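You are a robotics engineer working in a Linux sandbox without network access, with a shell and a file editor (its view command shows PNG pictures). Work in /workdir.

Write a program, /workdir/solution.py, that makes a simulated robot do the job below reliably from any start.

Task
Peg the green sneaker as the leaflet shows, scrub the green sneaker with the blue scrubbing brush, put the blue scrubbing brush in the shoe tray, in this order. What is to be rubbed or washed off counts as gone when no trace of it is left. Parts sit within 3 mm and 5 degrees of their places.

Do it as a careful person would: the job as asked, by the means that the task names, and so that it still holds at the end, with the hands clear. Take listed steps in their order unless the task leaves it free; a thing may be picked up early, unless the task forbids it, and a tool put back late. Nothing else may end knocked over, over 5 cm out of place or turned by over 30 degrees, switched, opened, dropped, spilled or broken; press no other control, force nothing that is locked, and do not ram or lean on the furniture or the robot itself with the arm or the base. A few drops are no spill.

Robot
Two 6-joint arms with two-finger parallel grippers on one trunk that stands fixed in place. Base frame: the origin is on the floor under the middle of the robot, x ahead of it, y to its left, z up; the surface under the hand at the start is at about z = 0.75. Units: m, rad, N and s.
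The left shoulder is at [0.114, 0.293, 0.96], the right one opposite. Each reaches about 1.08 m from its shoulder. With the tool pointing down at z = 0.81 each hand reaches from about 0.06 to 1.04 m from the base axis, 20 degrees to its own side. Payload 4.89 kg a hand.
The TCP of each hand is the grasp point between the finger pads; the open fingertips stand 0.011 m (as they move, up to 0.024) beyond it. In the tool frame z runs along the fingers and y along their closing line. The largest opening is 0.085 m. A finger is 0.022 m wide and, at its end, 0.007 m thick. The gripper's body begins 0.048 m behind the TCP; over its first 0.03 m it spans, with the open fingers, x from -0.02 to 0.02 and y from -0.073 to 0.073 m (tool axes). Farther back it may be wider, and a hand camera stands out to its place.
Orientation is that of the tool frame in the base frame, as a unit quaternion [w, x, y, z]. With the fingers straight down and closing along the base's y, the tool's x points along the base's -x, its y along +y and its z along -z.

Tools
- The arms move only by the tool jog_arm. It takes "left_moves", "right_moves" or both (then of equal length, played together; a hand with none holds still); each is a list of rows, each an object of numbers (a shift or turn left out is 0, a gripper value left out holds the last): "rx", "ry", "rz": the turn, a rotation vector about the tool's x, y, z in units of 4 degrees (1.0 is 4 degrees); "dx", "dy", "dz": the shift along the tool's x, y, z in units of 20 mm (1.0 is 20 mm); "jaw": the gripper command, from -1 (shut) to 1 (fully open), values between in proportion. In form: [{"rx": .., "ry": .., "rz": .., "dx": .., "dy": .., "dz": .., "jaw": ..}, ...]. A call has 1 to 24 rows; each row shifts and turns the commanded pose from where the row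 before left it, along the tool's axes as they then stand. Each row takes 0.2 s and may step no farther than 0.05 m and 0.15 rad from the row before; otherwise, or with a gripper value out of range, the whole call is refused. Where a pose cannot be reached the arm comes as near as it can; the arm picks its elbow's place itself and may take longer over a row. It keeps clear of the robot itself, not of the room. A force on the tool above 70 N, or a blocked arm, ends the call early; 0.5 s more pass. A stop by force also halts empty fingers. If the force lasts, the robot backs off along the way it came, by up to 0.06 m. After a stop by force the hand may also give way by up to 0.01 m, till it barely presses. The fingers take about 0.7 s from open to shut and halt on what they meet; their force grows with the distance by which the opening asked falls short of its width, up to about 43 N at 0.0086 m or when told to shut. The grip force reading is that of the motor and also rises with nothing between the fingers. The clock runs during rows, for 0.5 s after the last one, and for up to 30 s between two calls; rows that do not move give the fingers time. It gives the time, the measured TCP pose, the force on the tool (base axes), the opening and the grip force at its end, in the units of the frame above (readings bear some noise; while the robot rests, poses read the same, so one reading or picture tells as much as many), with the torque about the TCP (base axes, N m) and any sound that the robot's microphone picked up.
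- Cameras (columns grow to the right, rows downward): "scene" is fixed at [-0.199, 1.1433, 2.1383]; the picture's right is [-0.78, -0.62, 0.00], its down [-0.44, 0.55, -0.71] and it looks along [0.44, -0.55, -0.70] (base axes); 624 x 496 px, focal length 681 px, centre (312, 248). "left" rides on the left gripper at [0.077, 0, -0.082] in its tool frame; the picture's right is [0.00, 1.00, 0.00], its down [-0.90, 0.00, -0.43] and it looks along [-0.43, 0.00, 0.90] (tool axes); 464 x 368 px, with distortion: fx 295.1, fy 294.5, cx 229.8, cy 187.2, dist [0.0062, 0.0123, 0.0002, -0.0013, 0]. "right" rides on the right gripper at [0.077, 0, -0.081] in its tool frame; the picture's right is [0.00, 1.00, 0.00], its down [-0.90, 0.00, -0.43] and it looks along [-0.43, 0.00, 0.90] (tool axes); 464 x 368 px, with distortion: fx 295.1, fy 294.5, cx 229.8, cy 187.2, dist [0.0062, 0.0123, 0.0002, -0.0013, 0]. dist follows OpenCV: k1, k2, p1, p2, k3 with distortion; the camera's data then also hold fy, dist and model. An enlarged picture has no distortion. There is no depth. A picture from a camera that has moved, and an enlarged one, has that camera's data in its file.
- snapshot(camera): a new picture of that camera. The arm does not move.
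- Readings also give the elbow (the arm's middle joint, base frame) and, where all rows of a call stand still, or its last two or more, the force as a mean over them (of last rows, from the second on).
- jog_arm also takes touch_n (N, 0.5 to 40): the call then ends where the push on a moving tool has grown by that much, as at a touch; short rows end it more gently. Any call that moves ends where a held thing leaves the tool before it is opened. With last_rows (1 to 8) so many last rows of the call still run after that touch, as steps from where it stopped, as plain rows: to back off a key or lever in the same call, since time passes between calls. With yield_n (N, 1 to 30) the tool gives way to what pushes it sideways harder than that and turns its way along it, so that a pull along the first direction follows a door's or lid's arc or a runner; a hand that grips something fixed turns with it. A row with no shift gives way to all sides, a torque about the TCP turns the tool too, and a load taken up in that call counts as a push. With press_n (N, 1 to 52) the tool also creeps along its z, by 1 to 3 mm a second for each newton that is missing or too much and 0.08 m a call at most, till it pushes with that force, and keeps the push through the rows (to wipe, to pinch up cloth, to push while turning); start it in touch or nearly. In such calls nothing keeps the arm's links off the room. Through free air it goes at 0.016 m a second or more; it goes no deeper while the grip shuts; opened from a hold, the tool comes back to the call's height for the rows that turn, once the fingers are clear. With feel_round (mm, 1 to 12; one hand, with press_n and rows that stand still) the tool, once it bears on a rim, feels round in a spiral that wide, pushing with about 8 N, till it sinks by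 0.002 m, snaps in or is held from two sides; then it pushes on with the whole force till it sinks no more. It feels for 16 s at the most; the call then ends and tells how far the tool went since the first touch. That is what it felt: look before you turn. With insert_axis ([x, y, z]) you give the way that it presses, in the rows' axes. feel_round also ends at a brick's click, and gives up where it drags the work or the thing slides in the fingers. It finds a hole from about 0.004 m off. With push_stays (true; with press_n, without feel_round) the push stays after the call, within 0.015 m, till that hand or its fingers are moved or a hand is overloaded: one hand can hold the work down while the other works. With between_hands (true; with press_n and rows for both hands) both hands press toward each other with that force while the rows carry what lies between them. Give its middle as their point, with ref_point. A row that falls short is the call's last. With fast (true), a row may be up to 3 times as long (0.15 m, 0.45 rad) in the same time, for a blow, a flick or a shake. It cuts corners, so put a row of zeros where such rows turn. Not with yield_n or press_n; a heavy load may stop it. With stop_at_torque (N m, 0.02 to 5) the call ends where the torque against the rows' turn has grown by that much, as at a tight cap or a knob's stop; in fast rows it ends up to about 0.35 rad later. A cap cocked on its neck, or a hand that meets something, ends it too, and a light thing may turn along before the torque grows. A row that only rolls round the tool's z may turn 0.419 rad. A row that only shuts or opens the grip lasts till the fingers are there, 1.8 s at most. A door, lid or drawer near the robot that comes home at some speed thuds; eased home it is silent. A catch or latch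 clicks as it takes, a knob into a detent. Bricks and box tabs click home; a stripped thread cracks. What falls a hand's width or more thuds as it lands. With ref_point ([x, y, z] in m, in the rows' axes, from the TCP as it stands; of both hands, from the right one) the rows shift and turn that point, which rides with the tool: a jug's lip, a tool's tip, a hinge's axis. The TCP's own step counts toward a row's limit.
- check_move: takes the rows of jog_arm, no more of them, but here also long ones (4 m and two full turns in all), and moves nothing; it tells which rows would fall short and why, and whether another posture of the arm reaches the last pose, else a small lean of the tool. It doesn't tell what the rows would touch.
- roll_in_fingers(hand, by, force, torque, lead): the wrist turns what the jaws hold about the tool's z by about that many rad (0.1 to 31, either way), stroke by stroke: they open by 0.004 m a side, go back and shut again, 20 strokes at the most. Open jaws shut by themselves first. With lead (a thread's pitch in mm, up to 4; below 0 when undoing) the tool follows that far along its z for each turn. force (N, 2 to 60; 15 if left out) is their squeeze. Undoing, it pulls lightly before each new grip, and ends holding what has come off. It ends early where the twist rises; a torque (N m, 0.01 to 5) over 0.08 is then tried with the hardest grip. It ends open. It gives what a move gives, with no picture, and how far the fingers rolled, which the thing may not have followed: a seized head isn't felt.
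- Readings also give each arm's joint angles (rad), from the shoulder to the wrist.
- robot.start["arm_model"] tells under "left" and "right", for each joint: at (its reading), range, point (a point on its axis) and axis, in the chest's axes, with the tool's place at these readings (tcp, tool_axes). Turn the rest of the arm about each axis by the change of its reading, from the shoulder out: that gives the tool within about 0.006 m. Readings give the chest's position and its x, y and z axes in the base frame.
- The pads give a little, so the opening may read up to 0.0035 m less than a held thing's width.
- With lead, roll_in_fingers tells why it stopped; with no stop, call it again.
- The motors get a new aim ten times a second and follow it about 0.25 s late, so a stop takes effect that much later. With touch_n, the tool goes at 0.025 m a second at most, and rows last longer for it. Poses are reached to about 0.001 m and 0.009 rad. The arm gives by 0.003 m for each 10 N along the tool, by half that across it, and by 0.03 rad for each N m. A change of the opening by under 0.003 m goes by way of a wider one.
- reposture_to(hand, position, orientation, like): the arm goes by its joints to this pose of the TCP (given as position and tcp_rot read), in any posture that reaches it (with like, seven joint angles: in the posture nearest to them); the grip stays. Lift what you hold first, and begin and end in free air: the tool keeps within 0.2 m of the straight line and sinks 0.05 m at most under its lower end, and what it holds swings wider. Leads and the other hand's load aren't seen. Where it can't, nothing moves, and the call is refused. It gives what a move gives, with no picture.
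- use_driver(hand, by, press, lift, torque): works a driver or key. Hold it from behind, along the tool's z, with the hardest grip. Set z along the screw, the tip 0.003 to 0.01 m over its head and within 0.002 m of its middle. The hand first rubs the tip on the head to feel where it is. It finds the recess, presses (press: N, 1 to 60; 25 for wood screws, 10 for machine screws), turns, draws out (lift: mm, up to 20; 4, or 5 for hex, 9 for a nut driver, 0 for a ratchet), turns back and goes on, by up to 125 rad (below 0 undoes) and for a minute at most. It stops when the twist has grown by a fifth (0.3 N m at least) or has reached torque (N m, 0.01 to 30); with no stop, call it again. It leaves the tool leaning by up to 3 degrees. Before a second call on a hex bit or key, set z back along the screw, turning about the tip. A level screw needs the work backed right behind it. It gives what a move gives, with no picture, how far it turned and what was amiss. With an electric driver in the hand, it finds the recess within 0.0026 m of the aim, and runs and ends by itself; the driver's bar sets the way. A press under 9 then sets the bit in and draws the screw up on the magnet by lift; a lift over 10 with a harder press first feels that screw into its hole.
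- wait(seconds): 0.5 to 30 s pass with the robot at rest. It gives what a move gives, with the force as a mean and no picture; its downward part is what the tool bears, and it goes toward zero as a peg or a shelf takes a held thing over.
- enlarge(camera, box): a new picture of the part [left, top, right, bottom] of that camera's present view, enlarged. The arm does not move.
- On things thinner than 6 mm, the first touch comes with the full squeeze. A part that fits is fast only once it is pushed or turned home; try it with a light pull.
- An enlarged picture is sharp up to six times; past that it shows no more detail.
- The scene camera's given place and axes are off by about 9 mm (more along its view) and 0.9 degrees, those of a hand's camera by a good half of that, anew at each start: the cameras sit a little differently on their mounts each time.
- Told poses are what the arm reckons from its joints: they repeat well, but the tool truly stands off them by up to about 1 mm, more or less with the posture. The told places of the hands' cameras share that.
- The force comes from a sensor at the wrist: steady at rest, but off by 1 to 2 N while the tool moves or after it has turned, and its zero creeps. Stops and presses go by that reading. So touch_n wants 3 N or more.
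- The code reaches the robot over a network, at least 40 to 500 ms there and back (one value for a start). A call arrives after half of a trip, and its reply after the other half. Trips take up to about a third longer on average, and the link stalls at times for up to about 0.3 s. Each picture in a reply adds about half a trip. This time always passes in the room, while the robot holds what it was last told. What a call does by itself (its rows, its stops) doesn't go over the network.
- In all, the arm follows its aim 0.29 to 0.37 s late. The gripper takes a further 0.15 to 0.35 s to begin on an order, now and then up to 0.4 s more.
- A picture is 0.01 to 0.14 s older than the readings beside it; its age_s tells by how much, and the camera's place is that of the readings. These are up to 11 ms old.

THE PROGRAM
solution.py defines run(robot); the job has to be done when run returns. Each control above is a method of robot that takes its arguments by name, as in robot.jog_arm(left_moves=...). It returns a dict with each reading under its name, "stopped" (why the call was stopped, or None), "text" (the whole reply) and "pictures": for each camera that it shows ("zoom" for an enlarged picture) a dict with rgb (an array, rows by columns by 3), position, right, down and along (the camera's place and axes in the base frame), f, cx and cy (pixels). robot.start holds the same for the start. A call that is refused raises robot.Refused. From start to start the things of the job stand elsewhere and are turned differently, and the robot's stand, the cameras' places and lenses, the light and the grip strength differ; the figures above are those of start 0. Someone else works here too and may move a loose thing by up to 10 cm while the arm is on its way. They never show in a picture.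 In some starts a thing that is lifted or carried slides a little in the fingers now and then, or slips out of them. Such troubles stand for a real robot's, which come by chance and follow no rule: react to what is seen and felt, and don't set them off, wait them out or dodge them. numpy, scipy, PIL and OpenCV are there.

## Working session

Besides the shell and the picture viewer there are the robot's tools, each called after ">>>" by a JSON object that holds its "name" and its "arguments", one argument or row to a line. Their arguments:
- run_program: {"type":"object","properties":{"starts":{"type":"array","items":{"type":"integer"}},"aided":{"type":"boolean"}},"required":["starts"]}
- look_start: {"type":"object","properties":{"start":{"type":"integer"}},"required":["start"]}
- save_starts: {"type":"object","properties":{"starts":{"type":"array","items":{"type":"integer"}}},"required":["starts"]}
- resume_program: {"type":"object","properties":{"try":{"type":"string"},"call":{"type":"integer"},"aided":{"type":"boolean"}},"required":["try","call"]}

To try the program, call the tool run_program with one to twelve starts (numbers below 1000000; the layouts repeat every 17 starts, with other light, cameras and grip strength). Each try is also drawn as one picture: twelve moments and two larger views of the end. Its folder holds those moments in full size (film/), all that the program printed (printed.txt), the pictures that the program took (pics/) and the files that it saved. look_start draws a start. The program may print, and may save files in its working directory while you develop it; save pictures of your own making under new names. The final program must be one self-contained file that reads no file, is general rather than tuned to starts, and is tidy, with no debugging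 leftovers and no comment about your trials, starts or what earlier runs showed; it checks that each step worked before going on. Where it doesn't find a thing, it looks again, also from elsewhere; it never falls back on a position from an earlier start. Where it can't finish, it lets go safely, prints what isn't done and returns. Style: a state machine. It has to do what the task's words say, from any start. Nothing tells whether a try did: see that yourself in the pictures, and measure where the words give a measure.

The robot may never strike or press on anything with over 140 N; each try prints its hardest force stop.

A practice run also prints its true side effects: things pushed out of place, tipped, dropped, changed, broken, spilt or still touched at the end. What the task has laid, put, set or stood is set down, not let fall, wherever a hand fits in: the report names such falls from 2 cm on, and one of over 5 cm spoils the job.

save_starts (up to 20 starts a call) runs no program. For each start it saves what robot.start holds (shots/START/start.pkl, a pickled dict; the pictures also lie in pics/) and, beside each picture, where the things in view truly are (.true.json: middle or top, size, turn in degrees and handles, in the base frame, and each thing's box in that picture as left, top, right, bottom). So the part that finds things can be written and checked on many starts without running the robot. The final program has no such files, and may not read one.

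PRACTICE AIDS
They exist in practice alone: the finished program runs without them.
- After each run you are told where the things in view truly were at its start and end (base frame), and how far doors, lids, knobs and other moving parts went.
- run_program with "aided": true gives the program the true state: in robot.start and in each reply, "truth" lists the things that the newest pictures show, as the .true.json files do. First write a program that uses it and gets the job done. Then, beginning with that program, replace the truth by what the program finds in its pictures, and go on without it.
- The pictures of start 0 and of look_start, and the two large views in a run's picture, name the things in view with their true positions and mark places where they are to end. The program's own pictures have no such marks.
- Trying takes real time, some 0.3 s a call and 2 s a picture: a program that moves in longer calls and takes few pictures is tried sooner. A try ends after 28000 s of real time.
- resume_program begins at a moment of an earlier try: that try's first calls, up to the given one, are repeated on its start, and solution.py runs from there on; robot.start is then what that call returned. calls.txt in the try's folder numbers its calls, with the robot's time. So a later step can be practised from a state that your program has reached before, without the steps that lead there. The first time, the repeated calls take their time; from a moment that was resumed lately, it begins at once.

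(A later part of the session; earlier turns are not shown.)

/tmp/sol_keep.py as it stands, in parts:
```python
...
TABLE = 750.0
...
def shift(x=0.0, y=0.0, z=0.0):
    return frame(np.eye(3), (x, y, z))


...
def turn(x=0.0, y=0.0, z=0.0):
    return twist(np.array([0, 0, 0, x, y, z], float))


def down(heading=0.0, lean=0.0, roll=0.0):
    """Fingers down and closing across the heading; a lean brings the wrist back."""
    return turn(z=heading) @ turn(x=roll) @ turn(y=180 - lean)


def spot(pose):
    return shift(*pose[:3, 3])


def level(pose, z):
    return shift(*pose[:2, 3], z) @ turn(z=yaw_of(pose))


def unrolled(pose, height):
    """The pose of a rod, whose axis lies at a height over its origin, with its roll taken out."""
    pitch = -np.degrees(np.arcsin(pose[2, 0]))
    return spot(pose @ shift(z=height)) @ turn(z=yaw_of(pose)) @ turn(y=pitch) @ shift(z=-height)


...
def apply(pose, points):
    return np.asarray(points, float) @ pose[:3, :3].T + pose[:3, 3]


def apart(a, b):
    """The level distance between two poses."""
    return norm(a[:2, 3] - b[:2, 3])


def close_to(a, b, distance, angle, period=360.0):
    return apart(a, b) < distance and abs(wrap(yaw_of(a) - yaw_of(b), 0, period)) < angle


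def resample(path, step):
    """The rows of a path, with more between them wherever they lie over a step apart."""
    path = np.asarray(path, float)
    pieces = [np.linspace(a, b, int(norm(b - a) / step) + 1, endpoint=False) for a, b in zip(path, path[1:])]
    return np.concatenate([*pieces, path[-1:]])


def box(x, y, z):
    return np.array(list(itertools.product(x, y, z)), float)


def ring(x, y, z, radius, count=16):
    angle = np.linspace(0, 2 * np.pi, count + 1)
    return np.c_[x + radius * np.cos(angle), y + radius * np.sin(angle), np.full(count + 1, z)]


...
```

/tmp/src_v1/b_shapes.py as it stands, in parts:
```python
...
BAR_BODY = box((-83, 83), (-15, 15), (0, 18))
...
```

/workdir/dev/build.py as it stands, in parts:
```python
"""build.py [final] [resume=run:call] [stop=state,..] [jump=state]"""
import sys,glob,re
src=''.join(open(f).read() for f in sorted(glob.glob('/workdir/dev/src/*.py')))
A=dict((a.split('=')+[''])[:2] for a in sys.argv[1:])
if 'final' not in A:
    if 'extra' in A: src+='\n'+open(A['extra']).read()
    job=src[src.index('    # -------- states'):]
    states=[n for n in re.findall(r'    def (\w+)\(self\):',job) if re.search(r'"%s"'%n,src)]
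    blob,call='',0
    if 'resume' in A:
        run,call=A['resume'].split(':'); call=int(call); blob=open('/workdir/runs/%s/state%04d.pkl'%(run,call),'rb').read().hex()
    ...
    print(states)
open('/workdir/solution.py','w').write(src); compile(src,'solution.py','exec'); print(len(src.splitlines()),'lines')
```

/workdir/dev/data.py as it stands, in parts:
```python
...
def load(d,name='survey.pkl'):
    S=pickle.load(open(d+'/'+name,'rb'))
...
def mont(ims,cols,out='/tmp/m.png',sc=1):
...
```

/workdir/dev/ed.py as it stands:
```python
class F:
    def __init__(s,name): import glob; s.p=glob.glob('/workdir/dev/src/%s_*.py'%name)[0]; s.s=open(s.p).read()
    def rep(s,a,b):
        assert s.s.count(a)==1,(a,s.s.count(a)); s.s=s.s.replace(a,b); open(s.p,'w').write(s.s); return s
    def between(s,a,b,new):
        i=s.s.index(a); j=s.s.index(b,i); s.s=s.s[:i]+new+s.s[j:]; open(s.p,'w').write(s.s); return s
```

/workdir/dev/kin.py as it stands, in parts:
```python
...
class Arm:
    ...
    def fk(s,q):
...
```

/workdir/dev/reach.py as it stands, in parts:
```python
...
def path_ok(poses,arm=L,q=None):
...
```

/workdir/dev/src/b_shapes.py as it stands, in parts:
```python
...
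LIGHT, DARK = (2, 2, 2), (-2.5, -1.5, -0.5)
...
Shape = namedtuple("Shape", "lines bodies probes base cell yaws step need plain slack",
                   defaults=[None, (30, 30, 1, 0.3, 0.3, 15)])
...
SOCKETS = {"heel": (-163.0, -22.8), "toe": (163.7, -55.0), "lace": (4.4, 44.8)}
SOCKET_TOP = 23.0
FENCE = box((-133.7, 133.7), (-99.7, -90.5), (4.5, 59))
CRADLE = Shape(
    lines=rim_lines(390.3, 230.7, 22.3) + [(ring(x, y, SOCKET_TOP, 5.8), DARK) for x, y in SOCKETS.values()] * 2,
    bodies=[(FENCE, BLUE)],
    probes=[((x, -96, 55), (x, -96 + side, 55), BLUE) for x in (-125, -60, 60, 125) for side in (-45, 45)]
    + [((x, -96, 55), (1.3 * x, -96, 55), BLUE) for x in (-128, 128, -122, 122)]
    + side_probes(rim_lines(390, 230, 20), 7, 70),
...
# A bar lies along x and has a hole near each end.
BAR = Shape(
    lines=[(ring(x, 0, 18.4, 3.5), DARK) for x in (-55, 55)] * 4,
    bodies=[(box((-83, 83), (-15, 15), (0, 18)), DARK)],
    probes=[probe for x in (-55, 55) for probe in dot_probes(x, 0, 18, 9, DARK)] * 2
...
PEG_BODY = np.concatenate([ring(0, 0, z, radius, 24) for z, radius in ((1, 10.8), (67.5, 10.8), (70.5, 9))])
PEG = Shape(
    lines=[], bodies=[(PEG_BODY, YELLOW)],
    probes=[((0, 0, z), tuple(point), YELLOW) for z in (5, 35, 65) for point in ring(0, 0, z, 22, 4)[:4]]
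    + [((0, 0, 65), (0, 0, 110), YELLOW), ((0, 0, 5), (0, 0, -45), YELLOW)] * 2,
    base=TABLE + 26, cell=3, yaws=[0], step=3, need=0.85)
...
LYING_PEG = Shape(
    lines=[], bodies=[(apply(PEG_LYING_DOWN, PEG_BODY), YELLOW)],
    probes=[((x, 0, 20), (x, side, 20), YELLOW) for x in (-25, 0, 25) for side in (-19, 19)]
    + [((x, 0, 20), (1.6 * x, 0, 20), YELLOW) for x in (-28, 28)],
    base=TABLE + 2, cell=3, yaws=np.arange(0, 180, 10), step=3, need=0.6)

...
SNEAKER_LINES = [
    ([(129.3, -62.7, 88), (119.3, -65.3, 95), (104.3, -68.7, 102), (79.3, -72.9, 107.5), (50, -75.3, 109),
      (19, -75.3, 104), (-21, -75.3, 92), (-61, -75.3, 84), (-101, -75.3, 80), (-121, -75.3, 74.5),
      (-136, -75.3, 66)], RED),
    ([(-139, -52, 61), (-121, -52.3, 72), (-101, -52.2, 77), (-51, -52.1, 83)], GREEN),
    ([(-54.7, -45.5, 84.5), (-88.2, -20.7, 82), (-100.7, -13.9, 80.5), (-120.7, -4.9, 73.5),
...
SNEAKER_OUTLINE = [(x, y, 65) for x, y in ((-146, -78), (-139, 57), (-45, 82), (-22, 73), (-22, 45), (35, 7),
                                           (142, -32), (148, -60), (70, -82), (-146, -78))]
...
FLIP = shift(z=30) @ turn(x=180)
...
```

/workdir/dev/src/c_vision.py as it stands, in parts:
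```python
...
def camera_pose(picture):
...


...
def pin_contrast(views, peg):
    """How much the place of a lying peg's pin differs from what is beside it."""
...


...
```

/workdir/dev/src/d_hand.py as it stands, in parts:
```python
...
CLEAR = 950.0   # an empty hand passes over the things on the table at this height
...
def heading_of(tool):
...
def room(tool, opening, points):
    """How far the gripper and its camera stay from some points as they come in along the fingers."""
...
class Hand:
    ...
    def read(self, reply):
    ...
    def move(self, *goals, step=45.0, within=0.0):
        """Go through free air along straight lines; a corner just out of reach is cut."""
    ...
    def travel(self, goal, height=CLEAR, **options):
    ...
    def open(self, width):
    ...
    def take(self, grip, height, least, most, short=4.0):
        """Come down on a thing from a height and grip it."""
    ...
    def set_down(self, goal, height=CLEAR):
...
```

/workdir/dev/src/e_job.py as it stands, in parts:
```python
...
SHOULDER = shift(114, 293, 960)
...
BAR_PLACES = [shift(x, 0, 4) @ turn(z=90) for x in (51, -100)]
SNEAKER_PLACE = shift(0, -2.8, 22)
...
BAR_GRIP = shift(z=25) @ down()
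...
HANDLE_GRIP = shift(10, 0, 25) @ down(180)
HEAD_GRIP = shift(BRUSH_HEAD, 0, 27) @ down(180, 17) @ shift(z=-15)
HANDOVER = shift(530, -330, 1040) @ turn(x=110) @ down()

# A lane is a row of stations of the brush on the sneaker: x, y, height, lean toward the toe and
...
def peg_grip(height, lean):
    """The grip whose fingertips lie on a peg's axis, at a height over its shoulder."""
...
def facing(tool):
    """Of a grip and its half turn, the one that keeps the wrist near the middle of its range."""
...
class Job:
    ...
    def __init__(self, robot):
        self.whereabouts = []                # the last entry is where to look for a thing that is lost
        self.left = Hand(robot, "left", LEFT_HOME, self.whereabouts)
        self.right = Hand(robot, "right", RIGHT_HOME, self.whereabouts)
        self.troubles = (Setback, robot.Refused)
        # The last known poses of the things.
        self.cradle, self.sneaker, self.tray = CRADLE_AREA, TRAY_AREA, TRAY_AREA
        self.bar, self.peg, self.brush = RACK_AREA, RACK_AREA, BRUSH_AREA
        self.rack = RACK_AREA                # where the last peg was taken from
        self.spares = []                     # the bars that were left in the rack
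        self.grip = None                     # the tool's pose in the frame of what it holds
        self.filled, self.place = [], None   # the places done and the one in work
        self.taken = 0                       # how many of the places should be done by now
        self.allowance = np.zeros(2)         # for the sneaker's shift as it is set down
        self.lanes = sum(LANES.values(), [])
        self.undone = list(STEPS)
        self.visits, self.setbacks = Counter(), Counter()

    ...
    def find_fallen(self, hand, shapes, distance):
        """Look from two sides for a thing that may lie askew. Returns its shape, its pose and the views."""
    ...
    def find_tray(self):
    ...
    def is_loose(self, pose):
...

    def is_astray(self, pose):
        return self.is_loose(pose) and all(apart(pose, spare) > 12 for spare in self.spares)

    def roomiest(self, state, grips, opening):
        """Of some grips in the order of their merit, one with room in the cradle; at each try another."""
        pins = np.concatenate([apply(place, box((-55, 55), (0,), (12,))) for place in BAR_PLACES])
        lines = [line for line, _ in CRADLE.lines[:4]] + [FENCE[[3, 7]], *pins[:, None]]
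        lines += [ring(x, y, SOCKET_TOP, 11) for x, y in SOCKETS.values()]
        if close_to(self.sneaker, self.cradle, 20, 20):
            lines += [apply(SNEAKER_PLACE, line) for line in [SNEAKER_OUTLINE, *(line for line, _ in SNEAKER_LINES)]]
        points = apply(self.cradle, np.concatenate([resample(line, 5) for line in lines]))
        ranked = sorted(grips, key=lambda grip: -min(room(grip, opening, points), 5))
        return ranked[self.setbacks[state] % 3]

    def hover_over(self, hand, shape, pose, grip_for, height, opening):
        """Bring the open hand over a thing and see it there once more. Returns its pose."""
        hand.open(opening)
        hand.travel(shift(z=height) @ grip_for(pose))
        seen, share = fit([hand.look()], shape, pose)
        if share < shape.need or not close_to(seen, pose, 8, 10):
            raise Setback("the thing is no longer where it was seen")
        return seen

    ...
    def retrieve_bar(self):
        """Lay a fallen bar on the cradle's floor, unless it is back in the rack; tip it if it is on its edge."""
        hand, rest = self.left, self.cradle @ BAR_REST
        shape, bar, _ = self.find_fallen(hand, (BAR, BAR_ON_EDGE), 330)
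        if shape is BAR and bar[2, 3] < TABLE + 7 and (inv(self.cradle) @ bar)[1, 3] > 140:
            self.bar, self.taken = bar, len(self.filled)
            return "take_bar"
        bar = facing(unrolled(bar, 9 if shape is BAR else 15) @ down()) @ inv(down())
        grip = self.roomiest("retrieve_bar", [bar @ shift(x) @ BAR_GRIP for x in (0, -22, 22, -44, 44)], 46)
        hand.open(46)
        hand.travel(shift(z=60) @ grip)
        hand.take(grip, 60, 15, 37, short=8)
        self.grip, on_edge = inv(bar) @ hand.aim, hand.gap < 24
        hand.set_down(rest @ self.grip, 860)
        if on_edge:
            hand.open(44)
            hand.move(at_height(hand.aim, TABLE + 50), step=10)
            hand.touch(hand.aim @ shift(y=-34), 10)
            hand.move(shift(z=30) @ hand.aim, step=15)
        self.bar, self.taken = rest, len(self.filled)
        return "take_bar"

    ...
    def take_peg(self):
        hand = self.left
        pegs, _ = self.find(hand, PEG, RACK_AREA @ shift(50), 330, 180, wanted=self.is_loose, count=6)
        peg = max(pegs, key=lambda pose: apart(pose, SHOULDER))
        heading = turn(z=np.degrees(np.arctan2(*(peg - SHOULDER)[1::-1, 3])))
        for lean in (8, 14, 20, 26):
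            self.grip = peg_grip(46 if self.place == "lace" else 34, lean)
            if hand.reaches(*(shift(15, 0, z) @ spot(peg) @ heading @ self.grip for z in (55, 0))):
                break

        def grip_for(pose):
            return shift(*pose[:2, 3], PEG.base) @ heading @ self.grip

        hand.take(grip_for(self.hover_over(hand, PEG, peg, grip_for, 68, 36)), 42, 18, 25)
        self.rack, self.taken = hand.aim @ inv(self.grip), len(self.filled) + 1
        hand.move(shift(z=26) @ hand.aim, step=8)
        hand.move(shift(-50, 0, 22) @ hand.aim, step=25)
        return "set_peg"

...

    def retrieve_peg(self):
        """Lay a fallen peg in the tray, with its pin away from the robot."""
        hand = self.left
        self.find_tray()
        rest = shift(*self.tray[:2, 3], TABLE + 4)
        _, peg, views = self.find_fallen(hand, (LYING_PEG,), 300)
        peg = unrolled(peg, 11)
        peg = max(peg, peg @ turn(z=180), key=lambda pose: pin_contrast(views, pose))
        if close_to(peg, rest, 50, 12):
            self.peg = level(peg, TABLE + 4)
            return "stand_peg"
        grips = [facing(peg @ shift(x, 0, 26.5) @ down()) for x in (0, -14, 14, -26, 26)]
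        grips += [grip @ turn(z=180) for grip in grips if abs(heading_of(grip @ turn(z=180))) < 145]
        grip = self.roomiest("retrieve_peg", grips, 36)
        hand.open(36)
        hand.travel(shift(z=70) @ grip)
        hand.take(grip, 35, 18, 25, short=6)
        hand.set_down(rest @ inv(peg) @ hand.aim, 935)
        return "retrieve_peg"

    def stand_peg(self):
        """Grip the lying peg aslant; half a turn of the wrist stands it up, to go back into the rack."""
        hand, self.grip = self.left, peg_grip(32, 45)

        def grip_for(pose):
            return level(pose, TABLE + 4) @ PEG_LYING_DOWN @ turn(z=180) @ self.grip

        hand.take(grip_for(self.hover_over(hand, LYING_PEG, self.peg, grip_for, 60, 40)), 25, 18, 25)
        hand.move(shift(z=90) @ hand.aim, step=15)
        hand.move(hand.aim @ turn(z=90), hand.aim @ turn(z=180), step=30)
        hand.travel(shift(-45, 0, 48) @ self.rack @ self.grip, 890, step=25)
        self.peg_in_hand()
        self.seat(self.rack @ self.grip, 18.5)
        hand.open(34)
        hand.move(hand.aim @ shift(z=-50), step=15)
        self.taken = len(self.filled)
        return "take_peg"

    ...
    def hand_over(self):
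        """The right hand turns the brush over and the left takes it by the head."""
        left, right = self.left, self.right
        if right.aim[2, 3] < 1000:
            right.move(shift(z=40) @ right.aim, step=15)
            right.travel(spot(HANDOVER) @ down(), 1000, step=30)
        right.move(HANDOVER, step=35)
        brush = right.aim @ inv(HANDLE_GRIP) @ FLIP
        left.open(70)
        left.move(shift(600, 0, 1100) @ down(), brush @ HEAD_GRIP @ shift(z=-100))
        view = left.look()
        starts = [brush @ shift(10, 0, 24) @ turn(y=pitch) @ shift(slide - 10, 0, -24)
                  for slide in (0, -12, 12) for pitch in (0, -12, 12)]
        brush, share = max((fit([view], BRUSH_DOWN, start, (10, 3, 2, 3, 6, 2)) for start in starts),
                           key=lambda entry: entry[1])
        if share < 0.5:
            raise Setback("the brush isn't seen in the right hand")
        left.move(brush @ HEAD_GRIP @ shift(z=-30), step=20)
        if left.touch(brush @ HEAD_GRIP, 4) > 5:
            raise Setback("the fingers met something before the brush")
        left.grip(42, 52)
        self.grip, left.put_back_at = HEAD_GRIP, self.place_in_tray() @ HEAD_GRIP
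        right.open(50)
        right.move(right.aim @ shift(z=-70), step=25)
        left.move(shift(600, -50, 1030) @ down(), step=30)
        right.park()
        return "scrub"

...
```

```bash
cd /workdir/dev; ./py <<'E'
import json
ims=[]
for k in (2,4,6,12):
    st=pickle.load(open('/workdir/shots/%d/start.pkl'%k,'rb')); p=st['pictures']['scene']
    P=camera_pose(p); X,Y=np.meshgrid(np.arange(1200,200,-2.),np.arange(900,-1000,-2.),indexing='ij'); pts=np.stack([X,Y,0*X+750],-1)
    c=(pts-P[:3,3])@P[:3,:3]; uv=c[...,:2]/c[...,2:]*p['f']+(p['cx'],p['cy'])
    im=cv2.remap(p['rgb'],uv.astype(np.float32),None,cv2.INTER_LINEAR)
    for x in range(300,1200,100): cv2.line(im,(0,(1200-x)//2),(12,(1200-x)//2),(255,255,0)); cv2.putText(im,str(x),(14,(1200-x)//2+4),0,0.35,(255,255,0))
    for y in range(-900,900,200): cv2.putText(im,str(y),((900-y)//2-10,490),0,0.35,(255,255,0))
    cv2.circle(im,((900+330)//2,(1200-530)//2),5,(255,0,0),2); ims.append(im)
mont(ims,2)
E
```

```text
(no output)
```

View /tmp/m.png

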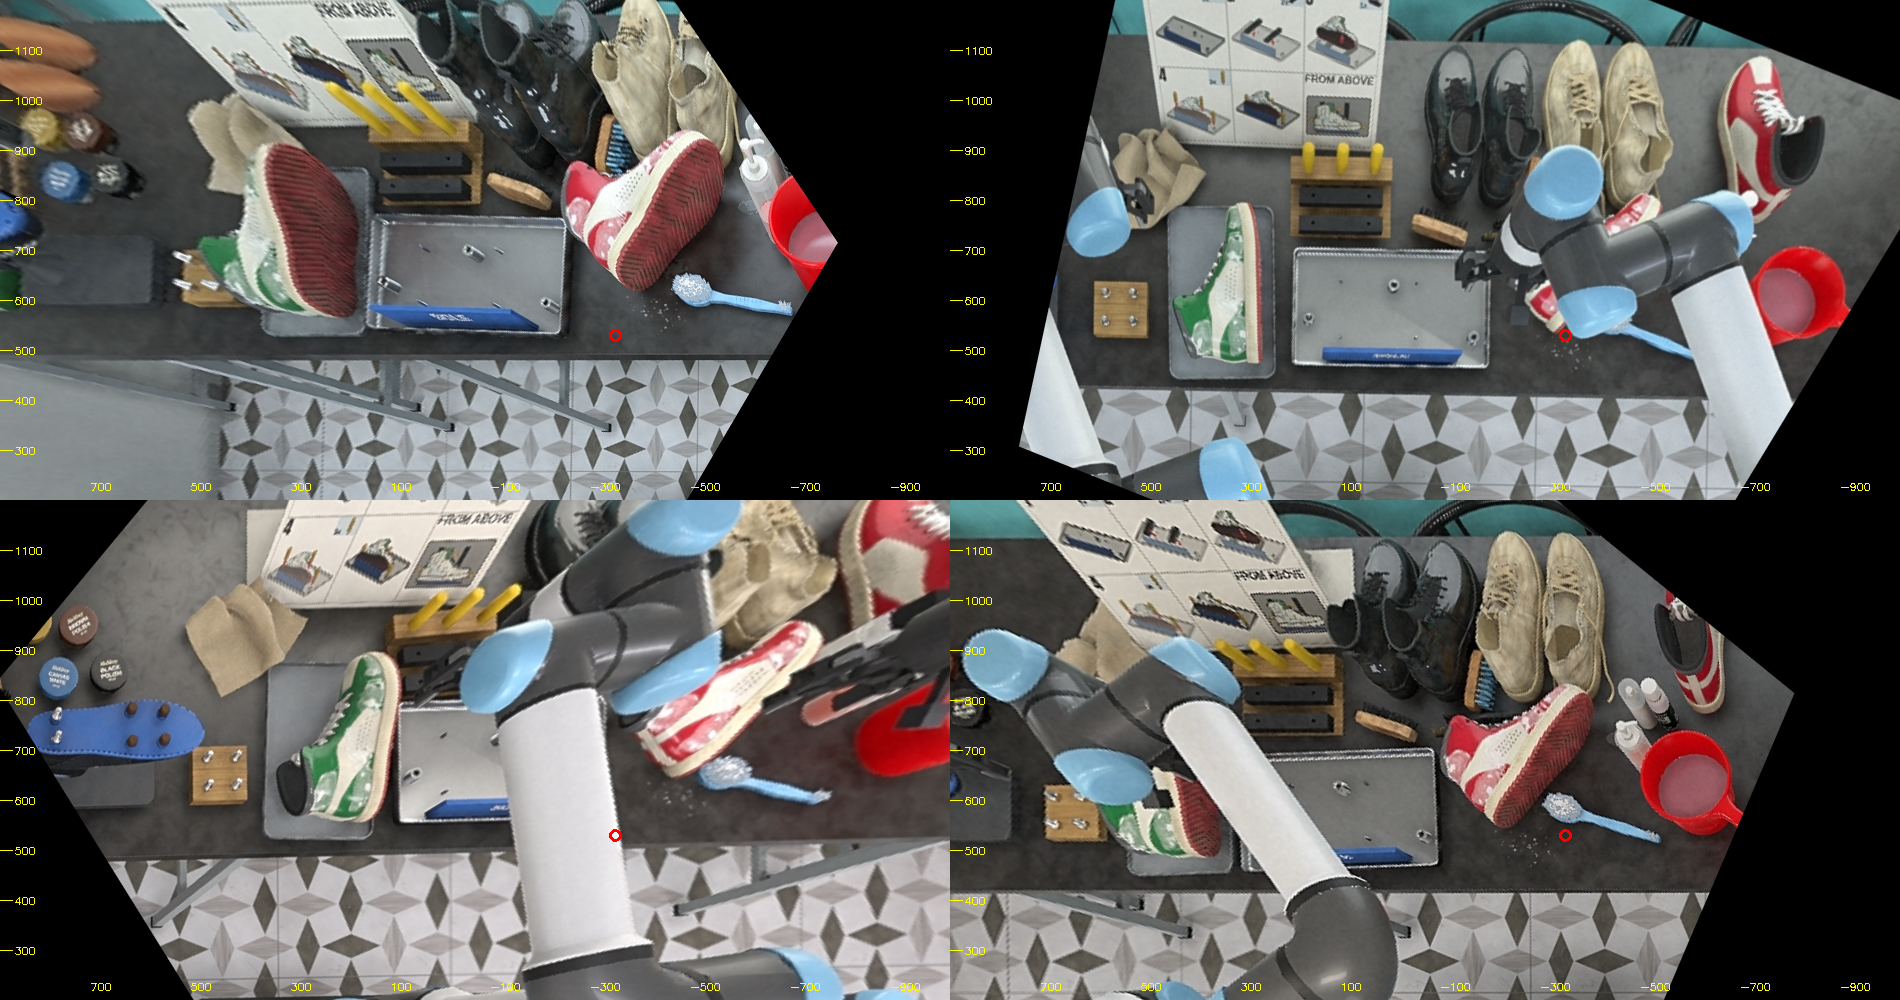

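```bash
cd /workdir/dev; cat > _r7.py <<'E'
from reach import *
for x in (530,580,640,700):
  for z in (1040,980,950):
    H=shift(x,-330,z)@turn(x=110)@down()
    e,m,q=path_ok([shift(x-60,-480,780)@down(70),shift(x-60,-480,z)@down(70),spot(H)@down(),H],R)
    p,RR,P,A=R.fk(q)
    brush=H@inv(HANDLE_GRIP)@FLIP
    e2,m2,q2=path_ok([shift(600,0,1100)@down(),brush@HEAD_GRIP@shift(z=-100),brush@HEAD_GRIP,shift(600,-50,1030)@down()])
    print(x,z,e,e2,q.round(2),(P[2:]*1000).round().astype(int).tolist())
print(R.rng.round(2).tolist()); print(A.round(2)); print(brush.round(2))
E
python _r7.py; ls /workdir/runs/042_start84/film
```

```text
530 1040 0 0 [-0.56  0.61  0.    1.72  0.16  0.65 -2.07] [[269, -543, 1309], [510, -695, 1040], [578, -587, 1040], [530, -463, 991]]
530 980 0 0 [-0.56  0.71  0.    1.74  0.28  0.65 -2.07] [[299, -562, 1282], [510, -695, 980], [578, -587, 980], [530, -463, 931]]
530 950 0 0 [-0.56  0.77  0.    1.74  0.34  0.65 -2.07] [[314, -571, 1266], [510, -695, 950], [578, -587, 950], [530, -463, 901]]
580 1040 0 0 [-0.51  0.71  0.    1.54  0.04  0.61 -2.12] [[304, -548, 1284], [570, -697, 1038], [632, -587, 1037], [580, -463, 991]]
580 980 0 0 [-0.51  0.8   0.    1.56  0.15  0.61 -2.12] [[330, -563, 1256], [570, -697, 978], [632, -587, 977], [580, -463, 931]]
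580 950 0 0 [-0.51  0.85  0.    1.56  0.2   0.61 -2.12] [[342, -570, 1240], [570, -697, 948], [632, -587, 947], [580, -463, 901]]
640 1040 0 0 [-0.46  0.83  0.    1.31 -0.12  0.57 -2.18] [[345, -553, 1246], [641, -699, 1035], [697, -586, 1035], [640, -463, 991]]
640 980 0 0 [-0.46  0.92  0.    1.33 -0.02  0.57 -2.18] [[366, -563, 1219], [641, -699, 975], [697, -586, 975], [640, -463, 931]]
640 950 0 0 [-0.46  0.96  0.    1.33  0.03  0.57 -2.18] [[376, -568, 1203], [641, -699, 945], [697, -586, 945], [640, -463, 901]]
700 1040 0 0 [-0.42  0.98  0.    1.03 -0.29  0.54 -2.23] [[385, -557, 1198], [710, -701, 1032], [761, -585, 1032], [700, -463, 991]]
700 980 0 0 [-0.42  1.05  0.    1.05 -0.2   0.54 -2.23] [[401, -563, 1170], [710, -701, 972], [761, -585, 972], [700, -463, 931]]
700 950 0 0 [-0.42  1.1   0.    1.05 -0.16  0.54 -2.23] [[408, -567, 1154], [710, -701, 942], [761, -585, 942], [700, -463, 901]]
[[-2.97, 2.97], [-1.66, 1.95], [0.0, 0.0], [0.03, 2.86], [-1.15, 4.76], [-2.97, 2.97], [-3.05, 3.05]]
[[ 0.    0.    1.  ]
 [ 0.41  0.91  0.  ]
 [ 0.41  0.91 -0.  ]
 [-0.41 -0.91  0.  ]
 [ 0.61 -0.27  0.74]
 [ 0.    0.94  0.34]]
[[  -1.     -0.     -0.    710.  ]
 [   0.     -0.34    0.94 -334.7 ]
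 [  -0.      0.94    0.34  948.29]
 [   0.      0.      0.      1.  ]]
00_0s.png
01_21s.png
02_45s.png
03_73s.png
04_98s.png
05_124s.png
06_159s.png
07_199s.png
08_261s.png
09_344s.png
10_427s.png
11_519s.png
```

```bash
cd /workdir/dev; python - <<'E'
exec(open('/workdir/dev/ed.py').read())
b=F('b')
b.rep("yaws=np.arange(0, 180, 10), step=3, need=0.6)","yaws=np.arange(0, 180, 10), step=3, need=0.7)")
e=F('e')
e.rep('''HANDOVER = shift(530, -330, 1040) @ turn(x=110) @ down()
''','''HANDOVER = shift(20, -330, 1000) @ turn(x=110) @ down()   # its x counts from the cradle's
''')
e.rep('''        if right.aim[2, 3] < 1000:
            right.move(shift(z=40) @ right.aim, step=15)
            right.travel(spot(HANDOVER) @ down(), 1000, step=30)
        right.move(HANDOVER, step=35)
''','''        meeting = shift(self.cradle[0, 3]) @ HANDOVER
        if right.aim[2, 3] < CLEAR:
            right.move(shift(z=40) @ right.aim, step=15)
            right.travel(spot(meeting) @ down(), step=30)
        right.move(meeting, step=35)
''')
e.rep("# the bars that were left in the rack","# the bars or pegs that were left in the rack")
e.rep('''    def is_astray(self, pose):
        return self.is_loose(pose) and all(apart(pose, spare) > 12 for spare in self.spares)
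''','''    def is_astray(self, pose):
        """Whether a pose is neither that of a part in its place nor that of the fence."""
        x, y = (inv(self.cradle) @ pose)[:2, 3]
        on_fence = abs(x) < 134 and abs(y + 95) < 12
        return self.is_loose(pose) and not on_fence and all(apart(pose, spare) > 12 for spare in self.spares)
''')
e.between('    def roomiest(','    def hover_over','''    def take_fallen(self, state, grips, least, most, part):
        """Of some grips and openings in the order of their merit, use one with room; at each try another."""
        hand = self.left
        pins = np.concatenate([apply(place, box((-55, 55), (0,), (12,))) for place in BAR_PLACES])
        lines = [line for line, _ in CRADLE.lines[:4]] + [FENCE[[3, 7]], *pins[:, None]]
        lines += [ring(x, y, SOCKET_TOP, 11) for x, y in SOCKETS.values()]
        lines += [apply(pose, part.bodies[0][0]) for pose in [*self.filled, *(inv(self.cradle) @ self.spares)]]
        if close_to(self.sneaker, self.cradle, 20, 20):
            lines += [apply(SNEAKER_PLACE, line) for line in [SNEAKER_OUTLINE, *(line for line, _ in SNEAKER_LINES)]]
        points = apply(self.cradle, np.concatenate([resample(line, 5) for line in lines]))
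        grip, opening = sorted(grips, key=lambda entry: -min(room(*entry, points), 3))[self.setbacks[state] % 4]
        hand.open(opening)
        hand.travel(shift(z=60) @ grip)
        hand.take(grip, 60, least, most, short=7)

''')
e.rep("lines += [apply(pose, part.bodies[0][0]) for pose in [*self.filled, *(inv(self.cradle) @ self.spares)]]","lines += [apply(pose, body) for pose in self.filled + [inv(self.cradle) @ spare for spare in self.spares]]")
e.rep("def take_fallen(self, state, grips, least, most, part):","def take_fallen(self, state, body, grips, least, most):")
e.between('''        grip = self.roomiest("retrieve_bar"''','''        self.grip, on_edge''','''        grips = [(bar @ shift(x) @ BAR_GRIP, 46) for x in (0, -22, 22, -44, 44)]
        self.take_fallen("retrieve_bar", BAR_BODY, grips, 15, 37)
''')
b=F('b')
b.rep('''BAR = Shape(
''','''BAR_BODY = box((-83, 83), (-15, 15), (0, 18))
BAR = Shape(
''')
b.rep("bodies=[(box((-83, 83), (-15, 15), (0, 18)), DARK)],","bodies=[(BAR_BODY, DARK)],")
e.rep('''        peg = max(pegs, key=lambda pose: apart(pose, SHOULDER))
''','''        *self.spares, peg = sorted(pegs, key=lambda pose: apart(pose, SHOULDER))
''')
e.between('    def retrieve_peg(','    def stand_peg','''    def retrieve_peg(self):
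        """Take up a fallen peg. Unless it stands on its pin, lay it in the tray, pin away from the robot."""
        hand = self.left
        shape, peg, views = self.find_fallen(hand, (PEG, LYING_PEG), 300)
        if shape is PEG:
            self.grip = peg_grip(46, 8)
            grips = [(peg @ turn(z=heading) @ self.grip, 34) for heading in (0, -45, 45, -90, 90)]
            self.take_fallen("retrieve_peg", PEG_BODY, grips, 18, 25)
            hand.move(shift(z=48) @ hand.aim, step=10)
            return "set_peg"
        self.find_tray()
        rest = shift(*self.tray[:2, 3], TABLE + 4) @ turn(z=-45)
        peg = unrolled(peg, 11)
        peg = max(peg, peg @ turn(z=180), key=lambda pose: pin_contrast(views, pose))
        if close_to(peg, rest, 50, 12):
            self.peg = level(peg, TABLE + 4)
            return "stand_peg"
        # Against a wall it can only be gripped by its ends, beside the pin.
        across = [(facing(peg @ shift(x, 0, 26.5) @ down()), 36) for x in (0, -14, 14, -26, 26)]
        by_ends = [(facing(peg @ shift(z=11) @ turn(x=20 * side) @ shift(0, 17.5 * side, 11) @ down(90)), 80)
                   for side in (1, -1)]
        self.take_fallen("retrieve_peg", PEG_BODY, across[:1] + by_ends + across[1:], 18, 74)
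        hand.set_down(rest @ inv(peg) @ hand.aim, 935)
        return "retrieve_peg"

''')
E
grep -n "set_down" src/*.py; ./py <<'E'
P=shift(z=11)@turn(x=20)@shift(0,17.5,11)@down(90); print(P)
E
```

```text
src/d_hand.py:146:    def set_down(self, goal, height=CLEAR):
src/e_job.py:264:        hand.set_down(rest @ self.grip, 860)
src/e_job.py:403:        hand.set_down(rest @ inv(peg) @ hand.aim, 935)
src/e_job.py:488:            finder.set_down(self.cradle @ BRUSH_REST @ shift(z=0 if up else 16) @ inv(brush) @ finder.aim)
src/e_job.py:544:        hand.set_down(place @ self.grip, 0)
src/e_job.py:578:                    hand.set_down(hand.put_back_at)
[[-0.   -1.    0.    0.  ]
 [-0.94  0.    0.34 12.68]
 [-0.34  0.   -0.94 27.32]
 [ 0.    0.    0.    1.  ]]
```

```bash
cd /workdir/dev; python - <<'E'
exec(open('/workdir/dev/ed.py').read())
e=F('e')
e.between('''        # Against a wall it can''','''        hand.set_down(rest @ inv(peg)''','''        # Against a wall it can only be gripped by its ends, beside the pin.
        across = [(shift(x, 0, 26.5) @ down(), 36) for x in (0, -14, 14, -26, 26)]
        by_ends = [(shift(z=11) @ turn(x=20 * side) @ shift(0, 17.5 * side, 11) @ down(90), 80) for side in (1, -1)]
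        grips = [(facing(peg @ grip), opening) for grip, opening in across[:1] + by_ends + across[1:]]
        grips += [(grip @ turn(z=180), opening) for grip, opening in grips if abs(heading_of(grip)) > 35]
        self.take_fallen("retrieve_peg", PEG_BODY, grips, 18, 74)
''')
E
python build.py drops=set_peg:1:0:16,set_peg:3:0:16,set_peg:5:0:10,hand_over:1:2:26 seed=2 stop=scrub; python chk.py | tail -1
```

```text
['survey', 'check_bars', 'take_bar', 'set_bar', 'retrieve_bar', 'check_sneaker', 'retrieve_sneaker', 'take_sneaker', 'lay_sneaker', 'check_pegs', 'take_peg', 'set_peg', 'retrieve_peg', 'stand_peg', 'take_brush', 'hand_over', 'retrieve_brush', 'scrub', 'inspect', 'stow', 'check_tray']
1420 lines
long []
```

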